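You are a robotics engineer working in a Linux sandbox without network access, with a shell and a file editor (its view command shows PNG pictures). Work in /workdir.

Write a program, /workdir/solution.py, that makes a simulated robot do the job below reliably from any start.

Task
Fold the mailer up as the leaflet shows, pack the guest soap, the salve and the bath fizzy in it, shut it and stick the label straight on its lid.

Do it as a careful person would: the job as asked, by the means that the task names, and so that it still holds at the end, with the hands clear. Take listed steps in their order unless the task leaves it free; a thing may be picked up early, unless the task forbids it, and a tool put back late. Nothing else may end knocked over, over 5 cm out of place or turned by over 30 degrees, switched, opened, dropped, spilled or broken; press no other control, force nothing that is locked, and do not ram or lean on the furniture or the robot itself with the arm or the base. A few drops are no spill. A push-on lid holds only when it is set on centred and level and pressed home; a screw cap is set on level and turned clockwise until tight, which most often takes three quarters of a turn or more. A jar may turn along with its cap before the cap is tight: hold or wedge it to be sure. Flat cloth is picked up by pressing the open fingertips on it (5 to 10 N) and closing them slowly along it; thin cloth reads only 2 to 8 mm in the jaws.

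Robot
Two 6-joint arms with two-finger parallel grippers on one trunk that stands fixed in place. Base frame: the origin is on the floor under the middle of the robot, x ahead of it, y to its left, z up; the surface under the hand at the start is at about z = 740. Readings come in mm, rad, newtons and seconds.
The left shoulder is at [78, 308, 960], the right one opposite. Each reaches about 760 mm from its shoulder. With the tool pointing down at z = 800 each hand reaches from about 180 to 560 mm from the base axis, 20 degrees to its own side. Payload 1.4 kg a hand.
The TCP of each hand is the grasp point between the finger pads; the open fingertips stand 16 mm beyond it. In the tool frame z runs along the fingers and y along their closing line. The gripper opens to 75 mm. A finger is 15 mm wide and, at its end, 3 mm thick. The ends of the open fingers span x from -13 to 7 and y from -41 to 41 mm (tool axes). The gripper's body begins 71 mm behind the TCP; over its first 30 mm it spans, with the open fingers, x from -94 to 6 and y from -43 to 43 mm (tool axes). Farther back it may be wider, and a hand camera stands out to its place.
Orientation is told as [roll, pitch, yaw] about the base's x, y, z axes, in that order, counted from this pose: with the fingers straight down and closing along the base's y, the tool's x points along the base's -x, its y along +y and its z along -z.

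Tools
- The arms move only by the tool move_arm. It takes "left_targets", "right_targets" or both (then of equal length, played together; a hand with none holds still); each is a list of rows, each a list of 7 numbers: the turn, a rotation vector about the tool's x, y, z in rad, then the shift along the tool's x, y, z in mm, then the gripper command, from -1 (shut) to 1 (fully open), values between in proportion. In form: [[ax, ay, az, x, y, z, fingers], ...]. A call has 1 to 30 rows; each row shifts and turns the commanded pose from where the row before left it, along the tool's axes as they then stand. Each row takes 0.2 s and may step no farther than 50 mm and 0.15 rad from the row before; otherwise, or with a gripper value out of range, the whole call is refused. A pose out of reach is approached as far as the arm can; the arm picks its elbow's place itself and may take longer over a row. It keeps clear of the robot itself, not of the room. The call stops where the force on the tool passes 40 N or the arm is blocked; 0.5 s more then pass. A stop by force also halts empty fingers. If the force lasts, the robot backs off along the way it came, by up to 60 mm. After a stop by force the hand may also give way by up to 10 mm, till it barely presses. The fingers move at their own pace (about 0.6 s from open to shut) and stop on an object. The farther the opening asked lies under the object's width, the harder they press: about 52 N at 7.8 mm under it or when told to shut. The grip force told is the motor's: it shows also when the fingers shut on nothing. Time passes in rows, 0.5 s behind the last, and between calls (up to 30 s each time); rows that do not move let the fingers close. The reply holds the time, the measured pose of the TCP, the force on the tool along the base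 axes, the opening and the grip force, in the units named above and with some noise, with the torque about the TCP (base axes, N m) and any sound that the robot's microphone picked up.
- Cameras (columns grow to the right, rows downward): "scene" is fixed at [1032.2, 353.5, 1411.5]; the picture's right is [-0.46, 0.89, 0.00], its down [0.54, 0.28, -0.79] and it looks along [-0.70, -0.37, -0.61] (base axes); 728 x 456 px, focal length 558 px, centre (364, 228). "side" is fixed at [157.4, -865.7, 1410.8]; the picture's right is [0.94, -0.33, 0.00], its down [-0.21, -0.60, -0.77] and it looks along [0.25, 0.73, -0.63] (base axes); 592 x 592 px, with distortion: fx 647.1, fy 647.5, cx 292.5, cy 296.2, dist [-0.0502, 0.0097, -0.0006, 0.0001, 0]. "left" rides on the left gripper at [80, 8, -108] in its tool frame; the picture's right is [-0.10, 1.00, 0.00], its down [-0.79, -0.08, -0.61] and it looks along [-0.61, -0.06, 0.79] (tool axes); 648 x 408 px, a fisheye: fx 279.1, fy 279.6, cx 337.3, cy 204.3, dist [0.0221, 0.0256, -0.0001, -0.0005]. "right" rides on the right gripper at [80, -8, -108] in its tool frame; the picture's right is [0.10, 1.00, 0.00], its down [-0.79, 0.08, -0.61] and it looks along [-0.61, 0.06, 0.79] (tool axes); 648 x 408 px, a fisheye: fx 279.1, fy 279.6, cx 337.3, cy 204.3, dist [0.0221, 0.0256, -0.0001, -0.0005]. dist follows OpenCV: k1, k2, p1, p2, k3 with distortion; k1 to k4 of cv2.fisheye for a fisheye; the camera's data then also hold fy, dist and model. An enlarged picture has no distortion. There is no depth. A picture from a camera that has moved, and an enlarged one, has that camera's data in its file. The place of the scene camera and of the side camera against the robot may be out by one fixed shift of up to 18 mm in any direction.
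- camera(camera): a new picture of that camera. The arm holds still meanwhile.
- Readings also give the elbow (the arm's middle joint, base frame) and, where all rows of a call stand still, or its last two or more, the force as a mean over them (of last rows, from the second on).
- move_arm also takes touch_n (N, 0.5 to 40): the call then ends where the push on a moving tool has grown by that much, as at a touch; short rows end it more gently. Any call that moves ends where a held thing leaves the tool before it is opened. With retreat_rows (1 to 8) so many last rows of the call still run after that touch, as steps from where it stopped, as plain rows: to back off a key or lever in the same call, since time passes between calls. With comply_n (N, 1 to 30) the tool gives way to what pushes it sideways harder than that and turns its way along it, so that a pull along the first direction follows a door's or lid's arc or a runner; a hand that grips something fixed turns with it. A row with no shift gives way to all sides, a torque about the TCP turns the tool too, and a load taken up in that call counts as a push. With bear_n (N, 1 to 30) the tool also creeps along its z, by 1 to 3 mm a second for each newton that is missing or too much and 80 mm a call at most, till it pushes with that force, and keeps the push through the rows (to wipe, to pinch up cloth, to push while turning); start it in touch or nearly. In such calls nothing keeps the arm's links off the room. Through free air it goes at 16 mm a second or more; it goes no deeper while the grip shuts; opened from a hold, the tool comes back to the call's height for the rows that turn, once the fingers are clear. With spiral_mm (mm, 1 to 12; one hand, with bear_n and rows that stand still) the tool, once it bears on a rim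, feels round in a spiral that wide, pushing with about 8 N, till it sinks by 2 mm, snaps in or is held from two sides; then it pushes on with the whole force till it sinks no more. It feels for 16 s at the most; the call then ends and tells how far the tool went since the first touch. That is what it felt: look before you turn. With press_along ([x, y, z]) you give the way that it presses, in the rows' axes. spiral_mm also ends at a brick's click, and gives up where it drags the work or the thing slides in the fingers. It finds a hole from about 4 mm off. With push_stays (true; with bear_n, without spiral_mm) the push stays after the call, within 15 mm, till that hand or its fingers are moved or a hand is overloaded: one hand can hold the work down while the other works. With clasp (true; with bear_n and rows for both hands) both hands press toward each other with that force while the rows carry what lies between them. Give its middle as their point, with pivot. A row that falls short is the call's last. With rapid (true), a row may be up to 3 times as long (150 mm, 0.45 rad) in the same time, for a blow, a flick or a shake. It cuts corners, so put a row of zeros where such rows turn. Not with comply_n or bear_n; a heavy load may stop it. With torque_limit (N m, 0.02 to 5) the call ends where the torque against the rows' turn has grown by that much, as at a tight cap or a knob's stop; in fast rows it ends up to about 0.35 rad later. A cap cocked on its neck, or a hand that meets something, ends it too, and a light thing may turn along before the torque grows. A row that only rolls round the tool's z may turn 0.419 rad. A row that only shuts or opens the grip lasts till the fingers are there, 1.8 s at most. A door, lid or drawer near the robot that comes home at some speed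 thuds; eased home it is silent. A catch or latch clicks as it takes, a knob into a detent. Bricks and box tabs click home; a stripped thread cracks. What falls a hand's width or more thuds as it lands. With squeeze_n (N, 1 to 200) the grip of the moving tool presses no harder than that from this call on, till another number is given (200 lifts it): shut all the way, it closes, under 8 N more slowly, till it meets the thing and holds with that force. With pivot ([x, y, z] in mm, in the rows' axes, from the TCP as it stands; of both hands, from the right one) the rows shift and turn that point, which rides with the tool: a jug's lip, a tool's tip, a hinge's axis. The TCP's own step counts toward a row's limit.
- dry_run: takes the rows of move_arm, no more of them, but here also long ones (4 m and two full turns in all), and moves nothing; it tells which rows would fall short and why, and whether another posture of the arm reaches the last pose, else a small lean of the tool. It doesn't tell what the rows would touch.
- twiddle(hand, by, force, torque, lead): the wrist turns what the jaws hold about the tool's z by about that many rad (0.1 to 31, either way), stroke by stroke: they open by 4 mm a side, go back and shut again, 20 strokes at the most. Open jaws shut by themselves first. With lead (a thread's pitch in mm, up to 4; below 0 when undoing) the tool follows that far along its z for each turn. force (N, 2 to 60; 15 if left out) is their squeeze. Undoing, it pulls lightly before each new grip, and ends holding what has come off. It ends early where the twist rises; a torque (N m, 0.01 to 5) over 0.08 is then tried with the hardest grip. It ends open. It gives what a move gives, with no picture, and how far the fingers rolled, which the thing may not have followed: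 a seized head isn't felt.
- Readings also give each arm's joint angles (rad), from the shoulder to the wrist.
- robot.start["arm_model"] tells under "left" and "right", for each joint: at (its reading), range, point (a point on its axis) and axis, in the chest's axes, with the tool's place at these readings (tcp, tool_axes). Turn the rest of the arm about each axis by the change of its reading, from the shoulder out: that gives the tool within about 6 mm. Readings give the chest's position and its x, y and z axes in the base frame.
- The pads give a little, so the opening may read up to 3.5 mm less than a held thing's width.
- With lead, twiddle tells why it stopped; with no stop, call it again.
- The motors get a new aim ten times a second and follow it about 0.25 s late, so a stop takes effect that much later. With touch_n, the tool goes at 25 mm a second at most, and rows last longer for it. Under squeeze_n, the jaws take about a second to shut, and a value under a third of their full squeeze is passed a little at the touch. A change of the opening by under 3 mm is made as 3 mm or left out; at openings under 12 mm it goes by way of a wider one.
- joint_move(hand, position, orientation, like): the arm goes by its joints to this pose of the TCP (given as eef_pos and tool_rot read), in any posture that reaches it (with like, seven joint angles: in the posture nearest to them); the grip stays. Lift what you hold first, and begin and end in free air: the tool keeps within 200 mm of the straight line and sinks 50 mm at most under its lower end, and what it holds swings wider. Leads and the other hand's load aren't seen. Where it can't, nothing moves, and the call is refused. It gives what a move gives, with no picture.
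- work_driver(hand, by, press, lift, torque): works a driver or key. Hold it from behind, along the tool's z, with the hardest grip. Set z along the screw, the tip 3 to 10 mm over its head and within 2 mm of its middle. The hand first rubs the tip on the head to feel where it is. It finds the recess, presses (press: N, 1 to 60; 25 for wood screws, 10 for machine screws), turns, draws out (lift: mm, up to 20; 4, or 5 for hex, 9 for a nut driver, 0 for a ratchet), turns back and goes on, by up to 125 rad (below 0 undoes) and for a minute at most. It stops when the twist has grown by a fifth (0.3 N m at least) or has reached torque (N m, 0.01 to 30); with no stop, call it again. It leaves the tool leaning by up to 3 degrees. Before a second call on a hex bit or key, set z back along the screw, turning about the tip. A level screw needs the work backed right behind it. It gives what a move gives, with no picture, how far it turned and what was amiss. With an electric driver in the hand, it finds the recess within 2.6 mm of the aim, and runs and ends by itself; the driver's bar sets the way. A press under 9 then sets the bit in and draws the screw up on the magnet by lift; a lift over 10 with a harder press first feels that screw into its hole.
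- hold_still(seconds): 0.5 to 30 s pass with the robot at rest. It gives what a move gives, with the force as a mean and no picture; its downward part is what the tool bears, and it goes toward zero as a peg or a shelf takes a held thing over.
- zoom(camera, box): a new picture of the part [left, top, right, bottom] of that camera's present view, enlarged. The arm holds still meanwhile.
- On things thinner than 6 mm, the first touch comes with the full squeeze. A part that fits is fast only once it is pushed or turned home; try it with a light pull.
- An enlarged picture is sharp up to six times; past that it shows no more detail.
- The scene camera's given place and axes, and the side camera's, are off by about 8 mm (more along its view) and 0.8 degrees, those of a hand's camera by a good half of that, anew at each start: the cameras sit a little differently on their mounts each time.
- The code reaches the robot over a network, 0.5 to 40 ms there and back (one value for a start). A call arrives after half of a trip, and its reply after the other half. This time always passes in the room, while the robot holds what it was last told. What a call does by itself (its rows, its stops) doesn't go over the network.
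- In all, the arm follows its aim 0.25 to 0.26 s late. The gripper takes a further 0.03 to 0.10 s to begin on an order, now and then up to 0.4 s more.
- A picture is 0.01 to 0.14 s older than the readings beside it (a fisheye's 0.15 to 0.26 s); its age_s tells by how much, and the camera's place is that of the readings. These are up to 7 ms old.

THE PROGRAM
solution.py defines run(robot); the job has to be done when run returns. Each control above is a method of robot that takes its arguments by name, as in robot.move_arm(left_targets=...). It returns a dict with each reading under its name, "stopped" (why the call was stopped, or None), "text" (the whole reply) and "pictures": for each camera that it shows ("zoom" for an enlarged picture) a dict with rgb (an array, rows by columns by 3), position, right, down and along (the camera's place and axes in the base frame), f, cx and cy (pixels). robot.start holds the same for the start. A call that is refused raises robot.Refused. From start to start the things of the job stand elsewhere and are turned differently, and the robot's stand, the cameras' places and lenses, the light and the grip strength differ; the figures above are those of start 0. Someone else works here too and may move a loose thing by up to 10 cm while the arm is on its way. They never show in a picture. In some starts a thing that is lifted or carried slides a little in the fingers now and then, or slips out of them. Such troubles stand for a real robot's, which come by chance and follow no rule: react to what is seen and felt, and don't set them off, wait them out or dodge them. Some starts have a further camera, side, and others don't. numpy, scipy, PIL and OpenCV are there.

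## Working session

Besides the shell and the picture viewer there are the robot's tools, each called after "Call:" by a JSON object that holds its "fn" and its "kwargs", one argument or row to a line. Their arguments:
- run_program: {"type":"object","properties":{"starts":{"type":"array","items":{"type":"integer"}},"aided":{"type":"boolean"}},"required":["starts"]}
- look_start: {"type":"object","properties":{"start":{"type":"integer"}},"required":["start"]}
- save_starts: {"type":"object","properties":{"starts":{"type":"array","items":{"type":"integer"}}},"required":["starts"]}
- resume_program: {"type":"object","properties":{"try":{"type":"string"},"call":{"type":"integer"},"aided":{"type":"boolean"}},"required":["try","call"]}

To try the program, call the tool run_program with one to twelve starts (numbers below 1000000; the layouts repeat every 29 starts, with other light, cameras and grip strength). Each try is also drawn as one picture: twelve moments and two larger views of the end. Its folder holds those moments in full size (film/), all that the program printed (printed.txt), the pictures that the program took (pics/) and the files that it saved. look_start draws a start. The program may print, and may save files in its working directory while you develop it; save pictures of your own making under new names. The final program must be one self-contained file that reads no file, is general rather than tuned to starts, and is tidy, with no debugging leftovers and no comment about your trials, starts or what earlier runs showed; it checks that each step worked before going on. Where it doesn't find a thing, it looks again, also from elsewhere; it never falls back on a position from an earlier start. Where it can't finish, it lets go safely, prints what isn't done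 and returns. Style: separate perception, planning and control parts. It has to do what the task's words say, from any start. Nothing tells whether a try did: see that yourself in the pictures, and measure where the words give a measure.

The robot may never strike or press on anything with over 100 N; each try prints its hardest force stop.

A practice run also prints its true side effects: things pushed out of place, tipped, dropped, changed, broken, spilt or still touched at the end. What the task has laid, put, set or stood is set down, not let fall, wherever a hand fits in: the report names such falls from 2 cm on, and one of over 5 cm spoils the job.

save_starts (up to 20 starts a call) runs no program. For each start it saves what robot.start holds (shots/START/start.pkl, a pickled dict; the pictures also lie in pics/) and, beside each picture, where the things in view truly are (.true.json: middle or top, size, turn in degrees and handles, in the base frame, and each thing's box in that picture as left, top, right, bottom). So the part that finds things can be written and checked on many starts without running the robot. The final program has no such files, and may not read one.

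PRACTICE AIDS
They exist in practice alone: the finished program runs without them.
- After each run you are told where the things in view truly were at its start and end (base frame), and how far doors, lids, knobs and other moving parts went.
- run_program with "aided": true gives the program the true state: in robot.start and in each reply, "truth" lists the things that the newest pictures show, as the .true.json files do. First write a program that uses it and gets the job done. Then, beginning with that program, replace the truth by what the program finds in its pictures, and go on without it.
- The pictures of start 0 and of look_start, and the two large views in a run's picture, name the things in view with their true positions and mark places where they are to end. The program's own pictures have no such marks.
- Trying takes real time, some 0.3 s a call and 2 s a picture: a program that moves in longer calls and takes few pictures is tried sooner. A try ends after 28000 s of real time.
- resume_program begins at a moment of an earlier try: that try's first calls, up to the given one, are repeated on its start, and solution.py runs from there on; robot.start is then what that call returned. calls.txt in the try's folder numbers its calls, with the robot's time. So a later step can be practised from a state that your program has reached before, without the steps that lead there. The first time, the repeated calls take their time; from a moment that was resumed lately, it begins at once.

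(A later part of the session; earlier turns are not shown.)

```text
truly, at the start (base frame, mm): mailer middle [226.0, -90.0, 741.0], turned -100.0 degrees; guest soap middle [347.0, 340.0, 757.0], turned 126.0 degrees; mailer inside top [230.0, -91.0, 743.0], turned -100.0 degrees; salve middle [423.0, 350.0, 756.0], turned 118.0 degrees; bath fizzy middle [427.0, 431.0, 756.0], turned -57.0 degrees; label middle [388.0, -433.0, 815.0], turned -60.0 degrees; mailer back wall middle [311.0, -105.0, 741.0], turned to -0.0 degrees (shut 90.0, open 0.0); mailer lid middle [393.0, -119.0, 741.0], turned to -0.0 degrees (shut 90.0, open 0.0); mailer left back ear middle [330.0, 13.0, 741.0], turned to 0.0 degrees (shut 90.0, open 0.0); mailer left lid wing middle [413.0, -13.0, 741.0], turned to 0.0 degrees (shut 90.0, open 0.0); mailer right back ear middle [289.0, -223.0, 741.0], turned to 0.0 degrees (shut 90.0, open 0.0); mailer right lid wing middle [375.0, -226.0, 741.0], turned to 0.0 degrees (shut 90.0, open 0.0); mailer left inner wall middle [259.0, 99.0, 741.0], turned to 0.0 degrees (shut 90.0, open 0.0); mailer left outer wall middle [248.0, 35.0, 741.0], turned to -0.0 degrees (shut 90.0, open 0.0); mailer tuck flap middle [472.0, -133.0, 741.0], turned to -0.0 degrees (shut 90.0, open 0.0); mailer left wall top middle [254.0, 67.0, 741.0], turned to 0.0 degrees (shut 90.0, open 0.0)
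truly, at the end (base frame, mm): mailer middle [396.0, -3.0, 741.0], turned -83.0 degrees; label middle [395.0, -22.0, 799.0], turned -81.0 degrees; label feeder middle [421.0, -414.0, 777.0], turned -60.0 degrees; gift order tray middle [393.0, 370.0, 747.0], turned 123.0 degrees; mailer left wall top middle [384.0, 92.0, 800.0], turned to 81.2 degrees (shut 90.0, open 0.0); mailer right wall top middle [407.0, -97.0, 800.0], turned to 82.3 degrees (shut 90.0, open 0.0); mailer left front ear middle [352.0, 88.0, 770.0], turned to 89.5 degrees (shut 90.0, open 0.0); mailer left outer wall middle [384.0, 95.0, 771.0], turned to 89.6 degrees (shut 90.0, open 0.0); mailer left inner wall middle [385.0, 88.0, 772.0], turned to 98.0 degrees (shut 90.0, open 0.0); mailer left lid wing middle [385.0, 84.0, 776.0], turned to 89.0 degrees (shut 90.0, open 0.0); mailer right outer wall middle [408.0, -100.0, 771.0], turned to 89.6 degrees (shut 90.0, open 0.0); mailer right inner wall middle [407.0, -93.0, 772.0], turned to 97.0 degrees (shut 90.0, open 0.0); mailer right lid wing middle [407.0, -89.0, 776.0], turned to 90.8 degrees (shut 90.0, open 0.0); mailer front wall middle [339.0, -9.0, 770.0], turned to 89.2 degrees (shut 90.0, open 0.0); mailer tuck flap middle [342.0, -9.0, 769.0], turned to 88.4 degrees (shut 90.0, open 0.0); mailer lid middle [396.0, -3.0, 797.0], turned to 91.2 degrees (shut 90.0, open 0.0)
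truly, parts that move: mailer back wall turns from 90 (shut) to 0 (open) degrees: -0 at the start, -0 to 91.3 on the way, 91.2 at the end; mailer lid turns from 90 (shut) to 0 (open) degrees: -0 at the start, -3.7 to 91.2 on the way, 91.2 at the end; mailer left back ear turns from 90 (shut) to 0 (open) degrees: 0 at the start, -1 to 126.7 on the way, 89.5 at the end; mailer left lid wing turns from 90 (shut) to 0 (open) degrees: 0 at the start, 0 to 161.8 on the way, 89 at the end; mailer right back ear turns from 90 (shut) to 0 (open) degrees: 0 at the start, 0 to 135.8 on the way, 89.5 at the end; mailer right lid wing turns from 90 (shut) to 0 (open) degrees: 0 at the start, -11.1 to 163.9 on the way, 90.8 at the end; mailer left inner wall turns from 90 (shut) to 0 (open) degrees: 0 at the start, -0.8 to 108.4 on the way, 98 at the end; mailer left outer wall turns from 90 (shut) to 0 (open) degrees: -0 at the start, -4.2 to 90.4 on the way, 89.6 at the end

start 37: the program ran to its end; ended at 889 s after 592 calls; force stops 0; side effects: none; picture: runs/095_start37/film.png
truly, at the start (base frame, mm): mailer middle [267.0, -109.0, 741.0], turned -61.0 degrees; guest soap middle [313.0, 368.0, 757.0], turned 83.0 degrees; mailer inside top [270.0, -107.0, 743.0], turned -61.0 degrees; salve middle [376.0, 323.0, 756.0], turned 75.0 degrees; bath fizzy middle [434.0, 380.0, 756.0], turned -100.0 degrees; label middle [429.0, -409.0, 815.0], turned -63.0 degrees; gift order tray middle [367.0, 358.0, 747.0], turned 80.0 degrees; mailer back wall middle [342.0, -68.0, 741.0], turned to -0.0 degrees (shut 90.0, open 0.0); mailer left outer wall middle [206.0, 2.0, 741.0], turned to -0.0 degrees (shut 90.0, open 0.0); mailer left back ear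 middle [283.0, 36.0, 741.0], turned to 0.0 degrees (shut 90.0, open 0.0); mailer front wall middle [192.0, -150.0, 741.0], turned to 0.0 degrees (shut 90.0, open 0.0); mailer left lid wing middle [364.0, 67.0, 741.0], turned to 0.0 degrees (shut 90.0, open 0.0); mailer left wall top middle [190.0, 31.0, 741.0], turned to 0.0 degrees (shut 90.0, open 0.0); mailer left front ear middle [136.0, -45.0, 741.0], turned to -0.0 degrees (shut 90.0, open 0.0); mailer left inner wall middle [175.0, 59.0, 741.0], turned to 0.0 degrees (shut 90.0, open 0.0); mailer lid middle [416.0, -28.0, 741.0], turned to -0.0 degrees (shut 90.0, open 0.0)
truly, at the end (base frame, mm): mailer middle [387.0, -1.0, 741.0], turned -87.0 degrees; label middle [388.0, -21.0, 799.0], turned -85.0 degrees; gift order tray middle [368.0, 359.0, 747.0], turned 80.0 degrees; label feeder middle [463.0, -392.0, 777.0], turned -63.0 degrees; mailer right wall top middle [392.0, -96.0, 800.0], turned to 81.9 degrees (shut 90.0, open 0.0); mailer left wall top middle [382.0, 94.0, 800.0], turned to 80.2 degrees (shut 90.0, open 0.0); mailer right front ear middle [360.0, -98.0, 770.0], turned to 89.5 degrees (shut 90.0, open 0.0); mailer left front ear middle [350.0, 92.0, 770.0], turned to 89.5 degrees (shut 90.0, open 0.0); mailer right outer wall middle [392.0, -99.0, 771.0], turned to 89.6 degrees (shut 90.0, open 0.0); mailer left outer wall middle [382.0, 97.0, 771.0], turned to 89.6 degrees (shut 90.0, open 0.0); mailer right inner wall middle [392.0, -92.0, 772.0], turned to 97.3 degrees (shut 90.0, open 0.0); mailer right lid wing middle [392.0, -88.0, 776.0], turned to 90.6 degrees (shut 90.0, open 0.0); mailer left inner wall middle [382.0, 90.0, 772.0], turned to 99.0 degrees (shut 90.0, open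 0.0); mailer left lid wing middle [383.0, 86.0, 776.0], turned to 89.9 degrees (shut 90.0, open 0.0); mailer lid middle [387.0, -1.0, 797.0], turned to 91.1 degrees (shut 90.0, open 0.0); mailer front wall middle [330.0, -4.0, 770.0], turned to 89.2 degrees (shut 90.0, open 0.0)
truly, parts that move: mailer back wall turns from 90 (shut) to 0 (open) degrees: -0 at the start, -0 to 91.3 on the way, 91.2 at the end; mailer left outer wall turns from 90 (shut) to 0 (open) degrees: -0 at the start, -6.8 to 90.3 on the way, 89.6 at the end; mailer left back ear turns from 90 (shut) to 0 (open) degrees: 0 at the start, -1.3 to 130.2 on the way, 89.5 at the end; mailer front wall turns from 90 (shut) to 0 (open) degrees: 0 at the start, 0 to 101.6 on the way, 89.2 at the end; mailer left lid wing turns from 90 (shut) to 0 (open) degrees: 0 at the start, 0 to 164.1 on the way, 89.9 at the end; mailer left wall top turns from 90 (shut) to 0 (open) degrees: 0 at the start, -2.2 to 98.9 on the way, 80.2 at the end; mailer left front ear turns from 90 (shut) to 0 (open) degrees: -0 at the start, -0 to 145.1 on the way, 89.5 at the end; mailer left inner wall turns from 90 (shut) to 0 (open) degrees: 0 at the start, -1.6 to 109.1 on the way, 99 at the end

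start 39: the program ran to its end; ended at 848 s after 557 calls; force stops 0; side effects: none; picture: runs/095_start39/film.png
truly, at the start (base frame, mm): mailer middle [268.0, -75.0, 741.0], turned -61.0 degrees; guest soap middle [346.0, 281.0, 757.0], turned 123.0 degrees; mailer inside top [271.0, -73.0, 743.0], turned -61.0 degrees; salve middle [423.0, 288.0, 756.0], turned 115.0 degrees; bath fizzy middle [430.0, 369.0, 756.0], turned -60.0 degrees; label middle [373.0, -353.0, 815.0], turned -110.0 degrees; mailer back wall middle [343.0, -34.0, 741.0], turned to -0.0 degrees (shut 90.0, open 0.0); mailer right outer wall middle [329.0, -187.0, 741.0], turned to -0.0 degrees (shut 90.0, open 0.0); mailer right back ear middle [399.0, -140.0, 741.0], turned to 0.0 degrees (shut 90.0, open 0.0); mailer right wall top middle [345.0, -215.0, 741.0], turned to 0.0 degrees (shut 90.0, open 0.0); mailer front wall middle [193.0, -117.0, 741.0], turned to 0.0 degrees (shut 90.0, open 0.0); mailer right front ear middle [252.0, -221.0, 741.0], turned to -0.0 degrees (shut 90.0, open 0.0); mailer right inner wall middle [360.0, -243.0, 741.0], turned to 0.0 degrees (shut 90.0, open 0.0); mailer lid middle [416.0, 6.0, 741.0], turned to -0.0 degrees (shut 90.0, open 0.0); mailer right lid wing middle [469.0, -88.0, 741.0], turned to 0.0 degrees (shut 90.0, open 0.0); gift order tray middle [393.0, 309.0, 747.0], turned 120.0 degrees
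truly, at the end (base frame, mm): mailer middle [387.0, -4.0, 741.0], turned -91.0 degrees; label middle [392.0, -28.0, 799.0], turned -89.0 degrees; label feeder middle [409.0, -366.0, 777.0], turned -110.0 degrees; gift order tray middle [393.0, 309.0, 747.0], turned 120.0 degrees; mailer right wall top middle [386.0, -99.0, 800.0], turned to 82.1 degrees (shut 90.0, open 0.0); mailer right front ear middle [354.0, -98.0, 770.0], turned to 89.5 degrees (shut 90.0, open 0.0); mailer left wall top middle [389.0, 91.0, 800.0], turned to 83.1 degrees (shut 90.0, open 0.0); mailer right outer wall middle [386.0, -102.0, 771.0], turned to 89.6 degrees (shut 90.0, open 0.0); mailer right inner wall middle [386.0, -95.0, 772.0], turned to 97.1 degrees (shut 90.0, open 0.0); mailer right lid wing middle [386.0, -90.0, 776.0], turned to 91.3 degrees (shut 90.0, open 0.0); mailer left front ear middle [357.0, 92.0, 770.0], turned to 89.5 degrees (shut 90.0, open 0.0); mailer left outer wall middle [389.0, 95.0, 771.0], turned to 89.6 degrees (shut 90.0, open 0.0); mailer left inner wall middle [389.0, 88.0, 772.0], turned to 96.2 degrees (shut 90.0, open 0.0); mailer left lid wing middle [389.0, 84.0, 776.0], turned to 89.1 degrees (shut 90.0, open 0.0); mailer lid middle [388.0, -4.0, 797.0], turned to 91.1 degrees (shut 90.0, open 0.0); mailer front wall middle [330.0, -3.0, 770.0], turned to 89.1 degrees (shut 90.0, open 0.0)
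truly, parts that move: mailer back wall turns from 90 (shut) to 0 (open) degrees: -0 at the start, -0 to 91.3 on the way, 91.3 at the end; mailer right outer wall turns from 90 (shut) to 0 (open) degrees: -0 at the start, -5.8 to 90.4 on the way, 89.6 at the end; mailer right back ear turns from 90 (shut) to 0 (open) degrees: 0 at the start, 0 to 139.5 on the way, 89.5 at the end; mailer right wall top turns from 90 (shut) to 0 (open) degrees: 0 at the start, -1.9 to 99.5 on the way, 82.1 at the end; mailer front wall turns from 90 (shut) to 0 (open) degrees: 0 at the start, 0 to 95.8 on the way, 89.1 at the end; mailer right front ear turns from 90 (shut) to 0 (open) degrees: -0 at the start, -0 to 153.6 on the way, 89.5 at the end; mailer right inner wall turns from 90 (shut) to 0 (open) degrees: 0 at the start, -1.3 to 106.8 on the way, 97.1 at the end; mailer lid turns from 90 (shut) to 0 (open) degrees: -0 at the start, -2.1 to 91.1 on the way, 91.1 at the end

start 42: the program ran to its end; ended at 957 s after 646 calls; force stops 0; side effects: none; picture: runs/095_start42/film.png
truly, at the start (base frame, mm): mailer middle [273.0, -21.0, 741.0], turned -124.0 degrees; guest soap middle [457.0, 297.0, 757.0], turned 126.0 degrees; mailer inside top [276.0, -23.0, 743.0], turned -124.0 degrees; salve middle [534.0, 308.0, 756.0], turned 118.0 degrees; bath fizzy middle [537.0, 389.0, 756.0], turned -57.0 degrees; label middle [356.0, -434.0, 815.0], turned -94.0 degrees; mailer back wall middle [344.0, -68.0, 741.0], turned to -0.0 degrees (shut 90.0, open 0.0); mailer right back ear middle [275.0, -167.0, 741.0], turned to 0.0 degrees (shut 90.0, open 0.0); mailer lid middle [413.0, -115.0, 741.0], turned to -0.0 degrees (shut 90.0, open 0.0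); body lotion bottle middle [267.0, 664.0, 842.0], turned 1.0 degrees; mailer right lid wing middle [353.0, -206.0, 741.0], turned to 0.0 degrees (shut 90.0, open 0.0); mailer right outer wall middle [201.0, -126.0, 741.0], turned to -0.0 degrees (shut 90.0, open 0.0); body lotion bottle middle [149.0, 666.0, 842.0], turned 0.0 degrees; mailer left back ear middle [409.0, 32.0, 741.0], turned to 0.0 degrees (shut 90.0, open 0.0); mailer right wall top middle [183.0, -153.0, 741.0], turned to 0.0 degrees (shut 90.0, open 0.0); mailer front wall middle [202.0, 27.0, 741.0], turned to 0.0 degrees (shut 90.0, open 0.0)
truly, at the end (base frame, mm): mailer middle [396.0, -6.0, 741.0], turned -87.0 degrees; label middle [392.0, -28.0, 799.0], turned -86.0 degrees; label feeder middle [394.0, -437.0, 777.0], turned -94.0 degrees; mailer right wall top middle [401.0, -101.0, 800.0], turned to 81.5 degrees (shut 90.0, open 0.0); mailer right front ear middle [369.0, -103.0, 770.0], turned to 89.5 degrees (shut 90.0, open 0.0); mailer left wall top middle [392.0, 89.0, 800.0], turned to 81.6 degrees (shut 90.0, open 0.0); mailer right outer wall middle [401.0, -105.0, 771.0], turned to 89.6 degrees (shut 90.0, open 0.0); mailer right inner wall middle [401.0, -97.0, 772.0], turned to 97.7 degrees (shut 90.0, open 0.0); gift order tray middle [503.0, 327.0, 747.0], turned 123.0 degrees; mailer right lid wing middle [401.0, -93.0, 776.0], turned to 91.2 degrees (shut 90.0, open 0.0); mailer left front ear middle [360.0, 87.0, 770.0], turned to 89.5 degrees (shut 90.0, open 0.0); mailer left outer wall middle [392.0, 92.0, 771.0], turned to 89.6 degrees (shut 90.0, open 0.0); mailer left inner wall middle [392.0, 85.0, 772.0], turned to 97.7 degrees (shut 90.0, open 0.0); mailer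 left lid wing middle [393.0, 81.0, 776.0], turned to 90.5 degrees (shut 90.0, open 0.0); mailer lid middle [397.0, -6.0, 797.0], turned to 91.1 degrees (shut 90.0, open 0.0); mailer front wall middle [340.0, -9.0, 770.0], turned to 89.1 degrees (shut 90.0, open 0.0)
truly, parts that move: mailer back wall turns from 90 (shut) to 0 (open) degrees: -0 at the start, -0 to 91.3 on the way, 91.3 at the end; mailer right back ear turns from 90 (shut) to 0 (open) degrees: 0 at the start, 0 to 133.2 on the way, 89.5 at the end; mailer lid turns from 90 (shut) to 0 (open) degrees: -0 at the start, -1.4 to 91.1 on the way, 91.1 at the end; mailer right lid wing turns from 90 (shut) to 0 (open) degrees: 0 at the start, -12.1 to 160.7 on the way, 91.2 at the end; mailer right outer wall turns from 90 (shut) to 0 (open) degrees: -0 at the start, -5.5 to 90.4 on the way, 89.6 at the end; mailer left back ear turns from 90 (shut) to 0 (open) degrees: 0 at the start, 0 to 128.6 on the way, 89.5 at the end; mailer right wall top turns from 90 (shut) to 0 (open) degrees: 0 at the start, -1.7 to 99.2 on the way, 81.5 at the end; mailer front wall turns from 90 (shut) to 0 (open) degrees: 0 at the start, 0 to 97.4 on the way, 89.1 at the end

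start 47: the program ran to its end; ended at 926 s after 625 calls; force stops 0; side effects: none; picture: runs/095_start47/film.png
truly, at the start (base frame, mm): mailer middle [493.0, -88.0, 741.0], turned -122.0 degrees; guest soap middle [539.0, 281.0, 757.0], turned 161.0 degrees; mailer inside top [496.0, -90.0, 743.0], turned -122.0 degrees; salve middle [596.0, 334.0, 756.0], turned 153.0 degrees; bath fizzy middle [553.0, 402.0, 756.0], turned -22.0 degrees; label middle [501.0, -384.0, 815.0], turned -114.0 degrees; mailer right front ear middle [358.0, -144.0, 741.0], turned to -0.0 degrees (shut 90.0, open 0.0); body lotion bottle middle [182.0, 661.0, 842.0], turned 1.0 degrees; body lotion bottle middle [299.0, 666.0, 842.0], turned 0.0 degrees; mailer front wall middle [421.0, -42.0, 741.0], turned to 0.0 degrees (shut 90.0, open 0.0); mailer right outer wall middle [425.0, -195.0, 741.0], turned to -0.0 degrees (shut 90.0, open 0.0); mailer right wall top middle [407.0, -223.0, 741.0], turned to 0.0 degrees (shut 90.0, open 0.0); body wash bottle middle [299.0, 668.0, 1155.0], turned 3.0 degrees; body wash bottle middle [183.0, 669.0, 1155.0], turned 0.0 degrees; mailer right inner wall middle [390.0, -249.0, 741.0], turned to 0.0 degrees (shut 90.0, open 0.0); body lotion bottle middle [417.0, 664.0, 842.0], turned 1.0 degrees
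truly, at the end (base frame, mm): mailer middle [382.0, -6.0, 741.0], turned -90.0 degrees; label middle [379.0, -25.0, 799.0], turned -87.0 degrees; mailer right wall top middle [382.0, -101.0, 800.0], turned to 81.0 degrees (shut 90.0, open 0.0); mailer left wall top middle [381.0, 89.0, 800.0], turned to 80.6 degrees (shut 90.0, open 0.0); mailer right outer wall middle [382.0, -105.0, 771.0], turned to 89.6 degrees (shut 90.0, open 0.0); mailer right inner wall middle [382.0, -98.0, 772.0], turned to 98.2 degrees (shut 90.0, open 0.0); mailer right lid wing middle [383.0, -93.0, 776.0], turned to 91.2 degrees (shut 90.0, open 0.0); mailer left front ear middle [349.0, 89.0, 770.0], turned to 89.5 degrees (shut 90.0, open 0.0); mailer left outer wall middle [381.0, 92.0, 771.0], turned to 89.6 degrees (shut 90.0, open 0.0); mailer left inner wall middle [381.0, 85.0, 772.0], turned to 98.6 degrees (shut 90.0, open 0.0); mailer left lid wing middle [381.0, 81.0, 776.0], turned to 89.0 degrees (shut 90.0, open 0.0); label feeder middle [536.0, -399.0, 777.0], turned -114.0 degrees; gift order tray middle [560.0, 332.0, 747.0], turned 158.0 degrees; mailer lid middle [382.0, -6.0, 797.0], turned to 91.1 degrees (shut 90.0, open 0.0); mailer front wall middle [325.0, -7.0, 770.0], turned to 89.1 degrees (shut 90.0, open 0.0); mailer tuck flap middle [328.0, -7.0, 769.0], turned to 88.5 degrees (shut 90.0, open 0.0)
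truly, parts that move: mailer right front ear turns from 90 (shut) to 0 (open) degrees: -0 at the start, -0 to 155 on the way, 89.5 at the end; mailer front wall turns from 90 (shut) to 0 (open) degrees: 0 at the start, 0 to 97 on the way, 89.1 at the end; mailer right outer wall turns from 90 (shut) to 0 (open) degrees: -0 at the start, -6.1 to 90.4 on the way, 89.6 at the end; mailer right wall top turns from 90 (shut) to 0 (open) degrees: 0 at the start, -1.9 to 96 on the way, 81 at the end; mailer right inner wall turns from 90 (shut) to 0 (open) degrees: 0 at the start, -1.3 to 109.2 on the way, 98.2 at the end; mailer right back ear turns from 90 (shut) to 0 (open) degrees: 0 at the start, 0 to 132.7 on the way, 89.5 at the end; mailer right lid wing turns from 90 (shut) to 0 (open) degrees: 0 at the start, -11.1 to 167.3 on the way, 91.2 at the end; mailer left front ear turns from 90 (shut) to 0 (open) degrees: -0 at the start, -0.4 to 141.8 on the way, 89.5 at the end

start 58: the program ran to its end; ended at 891 s after 599 calls; force stops 0; side effects: none; picture: runs/095_start58/film.png
truly, at the start (base frame, mm): mailer middle [312.0, -195.0, 741.0], turned -70.0 degrees; guest soap middle [507.0, 251.0, 757.0], turned 5.0 degrees; mailer inside top [316.0, -193.0, 743.0], turned -70.0 degrees; salve middle [477.0, 180.0, 756.0], turned -3.0 degrees; bath fizzy middle [545.0, 135.0, 756.0], turned -178.0 degrees; label middle [348.0, -520.0, 815.0], turned -123.0 degrees; body lotion bottle middle [267.0, 564.0, 842.0], turned 1.0 degrees; body lotion bottle middle [384.0, 561.0, 842.0], turned -2.0 degrees; body lotion bottle middle [327.0, 606.0, 842.0], turned 4.0 degrees; body lotion bottle middle [149.0, 566.0, 842.0], turned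 0.0 degrees; body wash bottle middle [268.0, 568.0, 1155.0], turned -3.0 degrees; body lotion bottle middle [210.0, 606.0, 842.0], turned 7.0 degrees; mailer right outer wall middle [355.0, -315.0, 741.0], turned to -0.0 degrees (shut 90.0, open 0.0); mailer back wall middle [393.0, -166.0, 741.0], turned to -0.0 degrees (shut 90.0, open 0.0); body wash bottle middle [385.0, 572.0, 1155.0], turned 0.0 degrees; mailer right back ear middle [432.0, -279.0, 741.0], turned to 0.0 degrees (shut 90.0, open 0.0)
truly, at the end (base frame, mm): mailer middle [388.0, -39.0, 741.0], turned -89.0 degrees; label middle [388.0, -62.0, 799.0], turned -87.0 degrees; mailer right wall top middle [391.0, -134.0, 800.0], turned to 81.0 degrees (shut 90.0, open 0.0); mailer right outer wall middle [391.0, -138.0, 771.0], turned to 89.6 degrees (shut 90.0, open 0.0); mailer right inner wall middle [391.0, -131.0, 772.0], turned to 98.2 degrees (shut 90.0, open 0.0); mailer right lid wing middle [391.0, -126.0, 776.0], turned to 90.8 degrees (shut 90.0, open 0.0); body lotion bottle middle [267.0, 564.0, 842.0], turned 1.0 degrees; body wash bottle middle [268.0, 568.0, 1155.0], turned -3.0 degrees; body lotion bottle middle [384.0, 561.0, 842.0], turned -2.0 degrees; body wash bottle middle [385.0, 572.0, 1155.0], turned 0.0 degrees; label feeder middle [380.0, -540.0, 777.0], turned -123.0 degrees; mailer left wall top middle [386.0, 56.0, 800.0], turned to 80.5 degrees (shut 90.0, open 0.0); gift order tray middle [510.0, 196.0, 747.0], turned 2.0 degrees; body lotion bottle middle [327.0, 606.0, 842.0], turned 4.0 degrees; body lotion bottle middle [149.0, 566.0, 842.0], turned 0.0 degrees; mailer left front ear middle [354.0, 55.0, 770.0], turned to 89.5 degrees (shut 90.0, open 0.0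)
truly, parts that move: mailer right outer wall turns from 90 (shut) to 0 (open) degrees: -0 at the start, -5.3 to 90.4 on the way, 89.6 at the end; mailer back wall turns from 90 (shut) to 0 (open) degrees: -0 at the start, -0 to 91.3 on the way, 91.3 at the end; mailer right back ear turns from 90 (shut) to 0 (open) degrees: 0 at the start, 0 to 134.3 on the way, 89.5 at the end; mailer right front ear turns from 90 (shut) to 0 (open) degrees: -0 at the start, -0 to 159.6 on the way, 89.5 at the end; mailer right wall top turns from 90 (shut) to 0 (open) degrees: 0 at the start, -1.8 to 95.8 on the way, 81 at the end; mailer front wall turns from 90 (shut) to 0 (open) degrees: 0 at the start, 0 to 97.7 on the way, 89.1 at the end; mailer right inner wall turns from 90 (shut) to 0 (open) degrees: 0 at the start, -1.2 to 109.6 on the way, 98.2 at the end; mailer left outer wall turns from 90 (shut) to 0 (open) degrees: -0 at the start, -4.8 to 90.4 on the way, 89.6 at the end

start 60: the program ran to its end; ended at 923 s after 621 calls; force stops 0; side effects: none; picture: runs/095_start60/film.png
truly, at the start (base frame, mm): mailer middle [387.0, -167.0, 741.0], turned -59.0 degrees; guest soap middle [347.0, 208.0, 757.0], turned 61.0 degrees; mailer inside top [390.0, -165.0, 743.0], turned -59.0 degrees; salve middle [388.0, 142.0, 756.0], turned 53.0 degrees; bath fizzy middle [463.0, 173.0, 756.0], turned -122.0 degrees; label middle [478.0, -509.0, 815.0], turned -128.0 degrees; mailer left inner wall middle [287.0, -3.0, 741.0], turned to 0.0 degrees (shut 90.0, open 0.0); mailer front wall middle [314.0, -211.0, 741.0], turned to 0.0 degrees (shut 90.0, open 0.0); mailer left wall top middle [303.0, -30.0, 741.0], turned to 0.0 degrees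 (shut 90.0, open 0.0); gift order tray middle [393.0, 178.0, 747.0], turned 58.0 degrees; mailer left back ear middle [396.0, -21.0, 741.0], turned to 0.0 degrees (shut 90.0, open 0.0); mailer left outer wall middle [320.0, -58.0, 741.0], turned to -0.0 degrees (shut 90.0, open 0.0); mailer right front ear middle [377.0, -313.0, 741.0], turned to -0.0 degrees (shut 90.0, open 0.0); mailer left front ear middle [252.0, -108.0, 741.0], turned to -0.0 degrees (shut 90.0, open 0.0); mailer right outer wall middle [453.0, -276.0, 741.0], turned to -0.0 degrees (shut 90.0, open 0.0); mailer left lid wing middle [476.0, 14.0, 741.0], turned to 0.0 degrees (shut 90.0, open 0.0)
truly, at the end (base frame, mm): mailer middle [388.0, -75.0, 741.0], turned -86.0 degrees; label middle [385.0, -98.0, 799.0], turned -81.0 degrees; mailer right wall top middle [394.0, -170.0, 800.0], turned to 82.5 degrees (shut 90.0, open 0.0); body lotion bottle middle [317.0, 514.0, 842.0], turned 1.0 degrees; mailer right outer wall middle [394.0, -173.0, 771.0], turned to 89.6 degrees (shut 90.0, open 0.0); mailer right lid wing middle [394.0, -162.0, 776.0], turned to 89.8 degrees (shut 90.0, open 0.0); mailer right inner wall middle [394.0, -166.0, 772.0], turned to 96.8 degrees (shut 90.0, open 0.0); body wash bottle middle [318.0, 518.0, 1155.0], turned -3.0 degrees; body lotion bottle middle [199.0, 516.0, 842.0], turned 0.0 degrees; gift order tray middle [393.0, 184.0, 747.0], turned 59.0 degrees; body wash bottle middle [199.0, 517.0, 1155.0], turned 3.0 degrees; body lotion bottle middle [434.0, 511.0, 842.0], turned -2.0 degrees; body lotion bottle middle [260.0, 556.0, 842.0], turned 7.0 degrees; body lotion bottle middle [377.0, 556.0, 842.0], turned 4.0 degrees; body wash bottle middle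 [435.0, 522.0, 1155.0], turned 0.0 degrees; mailer lid middle [388.0, -75.0, 797.0], turned to 91.1 degrees (shut 90.0, open 0.0)
truly, parts that move: mailer left inner wall turns from 90 (shut) to 0 (open) degrees: 0 at the start, -0.8 to 110.4 on the way, 98.7 at the end; mailer front wall turns from 90 (shut) to 0 (open) degrees: 0 at the start, 0 to 98 on the way, 89.2 at the end; mailer left wall top turns from 90 (shut) to 0 (open) degrees: 0 at the start, -1.3 to 99.2 on the way, 80.4 at the end; mailer left back ear turns from 90 (shut) to 0 (open) degrees: 0 at the start, -0.2 to 128.4 on the way, 89.5 at the end; mailer left outer wall turns from 90 (shut) to 0 (open) degrees: -0 at the start, -4.5 to 90.4 on the way, 89.6 at the end; mailer right front ear turns from 90 (shut) to 0 (open) degrees: -0 at the start, -0 to 157.2 on the way, 89.5 at the end; mailer left front ear turns from 90 (shut) to 0 (open) degrees: -0 at the start, -0 to 142.3 on the way, 89.5 at the end; mailer right outer wall turns from 90 (shut) to 0 (open) degrees: -0 at the start, -5.6 to 90.4 on the way, 89.6 at the end

start 61: the program ran to its end; ended at 510 s after 342 calls; force stops 0; side effects: wj mailer left front ear is still touched; wj mailer right side is still touched; wj mailer right inner is still touched; picture: runs/095_start61/film.png
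truly, at the start (base frame, mm): mailer middle [417.0, -44.0, 741.0], turned -102.0 degrees; guest soap middle [525.0, 282.0, 757.0], turned 115.0 degrees; mailer inside top [420.0, -45.0, 743.0], turned -102.0 degrees; salve middle [602.0, 278.0, 756.0], turned 107.0 degrees; bath fizzy middle [620.0, 357.0, 756.0], turned -68.0 degrees; label middle [502.0, -438.0, 815.0], turned -72.0 degrees; body lotion bottle middle [249.0, 666.0, 842.0], turned 0.0 degrees; body lotion bottle middle [132.0, 661.0, 842.0], turned 1.0 degrees; body lotion bottle middle [367.0, 664.0, 842.0], turned 1.0 degrees; body lotion bottle middle [309.0, 706.0, 842.0], turned 7.0 degrees; body wash bottle middle [368.0, 668.0, 1155.0], turned -3.0 degrees; body lotion bottle middle [74.0, 706.0, 842.0], turned 5.0 degrees; body lotion bottle middle [426.0, 706.0, 842.0], turned 4.0 degrees; body lotion bottle middle [483.0, 661.0, 842.0], turned -2.0 degrees; mailer right inner wall middle [378.0, -232.0, 741.0], turned to 0.0 degrees (shut 90.0, open 0.0); label feeder middle [538.0, -426.0, 777.0], turned -72.0 degrees
truly, at the end (base frame, mm): mailer middle [375.0, -52.0, 743.0], turned -91.0 degrees; guest soap middle [525.0, 282.0, 757.0], turned 115.0 degrees; mailer inside top [379.0, -52.0, 745.0], turned -91.0 degrees; salve middle [602.0, 278.0, 756.0], turned 107.0 degrees; bath fizzy middle [620.0, 357.0, 756.0], turned -68.0 degrees; label middle [502.0, -438.0, 815.0], turned -72.0 degrees; mailer right front ear middle [341.0, -147.0, 772.0], turned to 89.5 degrees (shut 90.0, open 0.0); mailer left front ear middle [345.0, 44.0, 771.0], turned to 88.1 degrees (shut 90.0, open 0.0); mailer right inner wall middle [374.0, -144.0, 774.0], turned to 96.6 degrees (shut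 90.0, open 0.0); mailer right outer wall middle [373.0, -151.0, 773.0], turned to 89.6 degrees (shut 90.0, open 0.0); mailer right wall top middle [374.0, -147.0, 802.0], turned to 83.8 degrees (shut 90.0, open 0.0); mailer left outer wall middle [377.0, 72.0, 756.0], turned to 28.1 degrees (shut 90.0, open 0.0); mailer right back ear middle [407.0, -148.0, 773.0], turned to 89.5 degrees (shut 90.0, open 0.0); mailer left back ear middle [410.0, 47.0, 771.0], turned to 78.5 degrees (shut 90.0, open 0.0); mailer left wall top middle [378.0, 100.0, 772.0], turned to 5.4 degrees (shut 90.0, open 0.0); mailer left inner wall middle [378.0, 125.0, 792.0], turned to 7.7 degrees (shut 90.0, open 0.0)
truly, parts that move: mailer right inner wall turns from 90 (shut) to 0 (open) degrees: 0 at the start, -1.3 to 109.3 on the way, 96.6 at the end; mailer right wall top turns from 90 (shut) to 0 (open) degrees: 0 at the start, -2 to 99 on the way, 83.8 at the end; mailer right front ear turns from 90 (shut) to 0 (open) degrees: -0 at the start, -0 to 154.2 on the way, 89.5 at the end; mailer right outer wall turns from 90 (shut) to 0 (open) degrees: -0 at the start, -6.4 to 90.5 on the way, 89.6 at the end; mailer left front ear turns from 90 (shut) to 0 (open) degrees: -0 at the start, -1 to 146.7 on the way, 88.1 at the end; mailer right back ear turns from 90 (shut) to 0 (open) degrees: 0 at the start, 0 to 136.7 on the way, 89.5 at the end; mailer left inner wall turns from 90 (shut) to 0 (open) degrees: 0 at the start, -1 to 22.2 on the way, 7.7 at the end; mailer left wall top turns from 90 (shut) to 0 (open) degrees: 0 at the start, -1.5 to 18 on the way, 5.4 at the end

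start 62: the program ran to its end; ended at 876 s after 577 calls; force stops 0; side effects: none; picture: runs/095_start62/film.png
truly, at the start (base frame, mm): mailer middle [323.0, -90.0, 741.0], turned -118.0 degrees; guest soap middle [416.0, 209.0, 757.0], turned 154.0 degrees; mailer inside top [326.0, -92.0, 743.0], turned -118.0 degrees; salve middle [478.0, 255.0, 756.0], turned 146.0 degrees; bath fizzy middle [443.0, 328.0, 756.0], turned -29.0 degrees; label middle [447.0, -443.0, 815.0], turned -106.0 degrees; mailer right outer wall middle [262.0, -202.0, 741.0], turned to -0.0 degrees (shut 90.0, open 0.0); mailer back wall middle [398.0, -130.0, 741.0], turned to -0.0 degrees (shut 90.0, open 0.0); mailer front wall middle [248.0, -50.0, 741.0], turned to 0.0 degrees (shut 90.0, open 0.0); mailer right back ear middle [340.0, -235.0, 741.0], turned to 0.0 degrees (shut 90.0, open 0.0); mailer left inner wall middle [413.0, 79.0, 741.0], turned to 0.0 degrees (shut 90.0, open 0.0); mailer right wall top middle [247.0, -231.0, 741.0], turned to 0.0 degrees (shut 90.0, open 0.0); gift order tray middle [442.0, 257.0, 747.0], turned 151.0 degrees; mailer right front ear middle [192.0, -156.0, 741.0], turned to -0.0 degrees (shut 90.0, open 0.0); mailer left front ear middle [305.0, 55.0, 741.0], turned to -0.0 degrees (shut 90.0, open 0.0); mailer left wall top middle [398.0, 51.0, 741.0], turned to 0.0 degrees (shut 90.0, open 0.0)
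truly, at the end (base frame, mm): mailer middle [384.0, 7.0, 741.0], turned -92.0 degrees; label middle [388.0, -14.0, 799.0], turned -91.0 degrees; gift order tray middle [443.0, 257.0, 747.0], turned 151.0 degrees; mailer left wall top middle [387.0, 103.0, 800.0], turned to 81.4 degrees (shut 90.0, open 0.0); mailer left outer wall middle [387.0, 106.0, 771.0], turned to 89.6 degrees (shut 90.0, open 0.0); mailer right wall top middle [381.0, -88.0, 800.0], turned to 80.3 degrees (shut 90.0, open 0.0); body lotion bottle middle [317.0, 564.0, 842.0], turned 1.0 degrees; mailer left inner wall middle [386.0, 99.0, 772.0], turned to 97.9 degrees (shut 90.0, open 0.0); mailer left lid wing middle [387.0, 95.0, 776.0], turned to 89.0 degrees (shut 90.0, open 0.0); body wash bottle middle [318.0, 568.0, 1155.0], turned -3.0 degrees; mailer right front ear middle [349.0, -87.0, 770.0], turned to 89.5 degrees (shut 90.0, open 0.0); body lotion bottle middle [199.0, 566.0, 842.0], turned 0.0 degrees; mailer right outer wall middle [381.0, -91.0, 771.0], turned to 89.6 degrees (shut 90.0, open 0.0); label feeder middle [483.0, -454.0, 777.0], turned -106.0 degrees; mailer right inner wall middle [381.0, -84.0, 772.0], turned to 98.9 degrees (shut 90.0, open 0.0); mailer right lid wing middle [381.0, -79.0, 776.0], turned to 91.5 degrees (shut 90.0, open 0.0)
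truly, parts that move: mailer right outer wall turns from 90 (shut) to 0 (open) degrees: -0 at the start, -5.1 to 90.4 on the way, 89.6 at the end; mailer back wall turns from 90 (shut) to 0 (open) degrees: -0 at the start, -0 to 91.3 on the way, 91.3 at the end; mailer front wall turns from 90 (shut) to 0 (open) degrees: 0 at the start, 0 to 96.7 on the way, 89.1 at the end; mailer right back ear turns from 90 (shut) to 0 (open) degrees: 0 at the start, 0 to 137.6 on the way, 89.5 at the end; mailer left inner wall turns from 90 (shut) to 0 (open) degrees: 0 at the start, -0.9 to 109.9 on the way, 97.9 at the end; mailer right wall top turns from 90 (shut) to 0 (open) degrees: 0 at the start, -1.5 to 91.8 on the way, 80.3 at the end; mailer right front ear turns from 90 (shut) to 0 (open) degrees: -0 at the start, -0 to 155.7 on the way, 89.5 at the end; mailer left front ear turns from 90 (shut) to 0 (open) degrees: -0 at the start, -0 to 138.2 on the way, 89.5 at the end
```

```bash
cd /workdir && ./s.sh 3
```

```text
07:18
--- runs/095_start30
    fit loose label 3.8,3.0,3.7,0.0
===== end call 577
FINISHED
--- runs/095_start35
    fit loose label -1.1,-1.9,1.9,0.0
===== end call 614
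FINISHED
--- runs/095_start36
#327 t504 roll_side L(-98,-23,34) F(0,0,1) g3.0 |  | off 4,1,0 z2 tilt1
FAILED fold_left_side the left inner wall doesn't roll in
#328 t504 at L(-98,-23,34) F(0,0,1) g3.0 R(96,-25,22) F(0,0,0) g8.7 |  | off 4,1,0 z2 tilt1
--- runs/095_start37
    fit loose label -1.5,-0.8,2.3,0.0
===== end call 592
FINISHED
--- runs/095_start39
    fit loose label 2.3,7.1,2.3,0.0
===== end call 557
FINISHED
--- runs/095_start42
   !![106] left hand out of reach, approached as far as the arm can: row 2 (row 2: the arm would meet the robot's body; short by 5.0 mm and 0.0 rad)
    fit loose label 1.5,-6.0,2.3,0.0
===== end call 646
FINISHED
--- runs/095_start47
    fit loose label -1.5,-1.5,3.0,0.0
===== end call 625
FINISHED
--- runs/095_start48
   !![101] left hand out of reach, approached as far as the arm can: row 30 (row 30: the arm would meet the robot's body; short by 3.0 mm and 0.017 rad)
    fit loose label 3.0,4.5,1.5,0.0
===== end call 574
FINISHED
--- runs/095_start58
    fit loose label 2.3,1.5,2.3,0.0
===== end call 599
FINISHED
--- runs/095_start60
    fit loose label 0.4,-3.8,4.9,0.0
===== end call 621
FINISHED
--- runs/095_start61
#337 t509 roll_side L(-95,-23,32) F(4,2,-1) g3.9 | lfe=88 | off 1,-1,1 z2 tilt0
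FAILED fold_left_side the left inner wall doesn't roll in
#338 t510 at L(-95,-23,32) F(4,4,-2) g3.9 R(94,-21,23) F(0,-0,1) g8.5 |  | off 1,-1,1 z2 tilt0
--- runs/095_start62
    fit loose label 0.4,5.6,0.4,0.0
===== end call 577
FINISHED
```

```bash
cd /workdir && ./lg.sh 095 36 fold_left_ears | head -60; ./lg.sh 095 61 fold_left_side | head -18; for d in runs/095*; do echo $d $(grep -a "fit loose\|fit held" $d/log.txt | cut -c20-); done | grep ,
```

```text
===== fold_left_ears call 221
#227   observe fold_ears left 375,-43,-93 moved 0,0,0 back=88(88)  trim -3,1,3
#228 fold_ears L(-72,-24,31) F(-4,-3,1) g0.0 | lfe=148 | off 0,2,-1
#229 held L(-72,-25,31) F(-1,0,0) g0.0 R(74,1,47) F(1,-1,14) g23.4 | off 0,2,-1
#230 fold_ears L(-165,-30,131) F(1,0,-3) g0.0 | lid=-2 | off 0,2,-1
#236   observe fold_ears left 377,-42,-94 moved -1,2,-1 back=87(88)  trim -3,0,-2
#237 fold_ears L(-73,27,35) F(-2,-1,3) g0.0 | lbe=137 lfe=87 
#238 held L(-73,27,35) F(-1,-1,2) g0.0 R(74,0,47) F(1,-1,14) g23.4 
#239 fold_ears L(-171,16,130) F(2,2,-4) g0.0 
#246 fold_left_ears L(-95,4,7) F(2,3,3) g2.1 | lfe=91 lbe=91 | off 2,0,0
#248 fold_left_ears R(101,-2,102) F(-1,1,-4) g24.0 | rfe=90 | off 2,0,0
===== fold_right_side call 249
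#255   observe check_walls right 377,-43,-94 moved 1,0,0 back=86(88)  
#256 raise_side L(-97,4,8) F(3,1,4) g2.1 | lo=8 | off -1,2,0 z15 tilt9
#257 raise_side R(190,-1,20) F(1,-4,1) g39.9 | rt=-2 ro=-6 | off -1,2,0 z14 tilt8
#258 raise_side R(182,-1,49) F(1,4,0) g2.1 L(-95,4,7) F(-4,-3,3) g2.1 | ri=22 lfe=90 lo=1 lbe=90 rt=18 ro=13 | off 3,2,1
#260 raise_side R(89,-5,104) F(3,1,4) g2.1 | ri=5 lfe=92 lbe=92 rt=5 ro=90 rbe=90 | off 0,4,-2 z3 tilt3
#261 held L(-96,10,9) F(-1,-2,5) g2.4 R(89,-4,105) F(3,0,3) g2.1 | off 0,5,-1 z3 tilt3
#262 raise_side R(152,-9,121) F(-1,0,-3) g20.1 | lfe=90 lbe=90 ri=8 | off 1,3,2 z2 tilt1
#268   observe check_walls right 380,-43,-93 moved 0,3,2 back=86(88)  
#269 roll_side R(79,-18,35) F(2,-2,5) g33.3 | rt=99 ri=35 | off -2,2,0
#270 roll_side R(83,-17,23) F(2,-2,3) g27.6 | ri=56 
#271 roll_side R(86,-19,24) F(-2,2,0) g22.2 | ri=80 rt=82 
   !![272] stopped in row 1 (right hand): the held thing left the tool; 
#272 roll_side R(90,-18,25) F(-1,0,-1) g15.9 | ri=101 rt=72 
   !![274] stopped in row 2 (right hand): the held thing left the tool; 
#274 roll_side R(92,-19,24) F(-1,1,0) g12.9 | ri=103 rt=76 
#276 roll_side R(94,-19,25) F(-3,0,0) g9.0 | rt=78 
#278 seat_side R(93,-20,24) F(4,-4,0) g9.0 | ri=101 rt=80 
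   !![279] heard: click, click
#279 seat_side R(94,-21,23) F(0,-2,14) g9.0 
#280 let_go R(94,-22,102) F(0,0,-4) g45.0 
#286   observe hold_side right 380,-43,-93 moved 0,0,-1   
#287 hold_side R(95,-24,20) F(3,-4,0) g8.4 
#289 let_go L(-97,4,85) F(-1,0,-5) g44.7 | lfe=87 lbe=80 
===== fold_left_side call 290
#296   observe check_walls left 380,-44,-93 moved 1,0,0 back=86(86)  trim -5,0,-1
#297 raise_side R(97,-24,21) F(0,-2,0) g8.4 | off 2,1,0 z15 tilt9
#298 raise_side L(-190,0,23) F(-1,2,1) g38.7 | lt=-2 lo=-6 | off 3,1,0 z14 tilt8
#299 raise_side L(-181,-1,50) F(0,-3,0) g2.1 R(92,-24,22) F(2,-2,1) g8.4 | li=22 lt=18 lo=13 | off -2,1,0 z3 tilt1
#301 raise_side L(-104,14,119) F(-27,3,16) g4.8 | li=20 ri=88 rt=93 lt=14 lo=59 | off 9,12,-1 z18 tilt9
#302 held L(-103,14,118) F(-23,4,16) g4.8 R(102,-20,22) F(14,5,6) g12.3 | off 10,10,-2 z17 tilt8
#303 raise_side L(-153,-9,123) F(0,1,-3) g20.1 | ri=92 rt=88 li=8 lt=6 | off 2,1,-1 z2 tilt1
#309   observe check_walls left 380,-44,-93 moved 1,0,0 back=87(88)  trim -1,2,3
#310 roll_side L(-82,-20,34) F(-4,-4,1) g32.7 | lfe=96 lo=29 | off 2,0,0 z2 tilt1
#311 roll_side L(-86,-20,26) F(-2,-2,1) g29.7 | lfe=89 | off 2,0,0 z2 tilt1
#312 roll_side L(-92,-22,25) F(3,2,-1) g21.6 | off 2,0,0 z2 tilt1
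#313 roll_side L(-93,-21,27) F(5,4,-2) g14.7 | lfe=91 | off 2,0,0 z2 tilt1
#314 roll_side L(-95,-22,27) F(3,3,-2) g9.6 | lfe=93 | off 3,0,0 z2 tilt1
#315 roll_side L(-98,-22,26) F(-2,-3,0) g3.3 | lfe=90 | off 4,1,0 z2 tilt1
#317 roll_side L(-86,-20,25) F(-4,-3,0) g29.1 | lfe=87 | off 4,1,0 z2 tilt1
#318 roll_side L(-91,-20,26) F(4,3,-2) g22.2 | off 4,1,0 z2 tilt1
#319 roll_side L(-94,-21,30) F(4,4,-1) g15.3 | off 4,1,0 z2 tilt1
#320 roll_side L(-95,-21,30) F(3,4,-2) g10.2 | lfe=89 | off 4,1,0 z2 tilt1
#321 roll_side L(-97,-22,30) F(3,2,0) g3.3 | off 4,1,0 z2 tilt1
#323 roll_side L(-88,-21,25) F(-4,-3,0) g29.4 | lfe=87 | off 4,1,0 z2 tilt1
#324 roll_side L(-90,-20,29) F(4,3,-3) g22.2 | off 4,1,0 z2 tilt1
#325 roll_side L(-94,-22,34) F(4,4,-2) g15.0 | lfe=89 | off 4,1,0 z2 tilt1
#326 roll_side L(-95,-22,35) F(3,4,-2) g10.2 | off 4,1,0 z2 tilt1
   !![327] stopped in row 1 (left hand): the held thing left the tool; 
===== fold_left_side call 300
#306   observe check_walls left 376,-53,-90 moved 0,1,0 back=86(86)  
#307 raise_side R(99,-24,22) F(-2,4,0) g8.5 | off 4,-2,0 z14 tilt8
#308 raise_side L(-188,0,21) F(-1,0,3) g39.6 | lo=-5 | off 4,-2,0 z14 tilt8
#309 raise_side L(-180,-2,48) F(0,3,0) g2.1 R(93,-23,24) F(3,-3,2) g8.5 | li=22 lt=18 lo=12 | off 0,-1,0 z4 tilt1
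#311 raise_side L(-105,-2,109) F(-21,0,8) g2.5 | li=20 ri=95 ro=90 rt=85 lt=15 lo=62 | off 7,8,0 z13 tilt8
#312 held L(-104,-2,109) F(-18,1,6) g2.5 R(100,-20,24) F(10,2,4) g9.7 | off 8,8,0 z13 tilt8
#313 raise_side L(-152,-10,119) F(1,2,-3) g20.0 | li=8 lt=6 | off 3,-3,0 z3 tilt1
#319   observe check_walls left 374,-55,-91 moved 2,-2,-1 back=86(87)  
#320 roll_side L(-81,-21,33) F(-4,-4,2) g33.4 | lo=28 | off 2,-1,1 z2 tilt1
#321 roll_side L(-87,-22,23) F(0,2,0) g30.4 | off 2,-1,1 z2 tilt1
#322 roll_side L(-91,-24,22) F(4,2,-2) g22.3 | off 2,-1,1 z2 tilt1
#323 roll_side L(-94,-23,24) F(4,3,-2) g15.4 | off 2,-1,1 z2 tilt1
#324 roll_side L(-95,-22,24) F(4,3,-1) g10.3 | off 2,-1,1 z2 tilt1
#325 roll_side L(-95,-22,24) F(4,3,-1) g3.2 | lfe=88 | off 2,-1,1 z2 tilt1
#327 roll_side L(-86,-22,22) F(-4,-4,1) g29.2 | lfe=86 | off 2,-1,1 z2 tilt1
#328 roll_side L(-90,-23,25) F(4,2,-1) g22.3 | off 2,-1,1 z2 tilt1
#329 roll_side L(-93,-23,28) F(3,3,-2) g15.4 | off 2,-1,1 z2 tilt1
runs/095_start30 2.3,-3.0,-2.2,0.0 3.8,3.0,3.7,0.0
runs/095_start35 2.2,2.6,-2.3,0.0 -1.1,-1.9,1.9,0.0
runs/095_start37 2.2,6.8,-2.3,0.0 -1.5,-0.8,2.3,0.0
runs/095_start39 -3.8,-3.0,-0.4,-0.0 2.3,7.1,2.3,0.0
runs/095_start42 0.0,9.0,-1.9,0.0 1.5,-6.0,2.3,0.0
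runs/095_start47 5.2,0.8,-2.6,0.0 -1.5,-1.5,3.0,0.0
runs/095_start48 -1.5,-4.5,-1.5,0.0 3.0,4.5,1.5,0.0
runs/095_start58 -0.8,-3.0,-2.2,0.0 2.3,1.5,2.3,0.0
runs/095_start60 -0.7,-2.3,-4.5,0.0 0.4,-3.8,4.9,0.0
runs/095_start62 1.5,-3.0,-0.8,0.0 0.4,5.6,0.4,0.0
```

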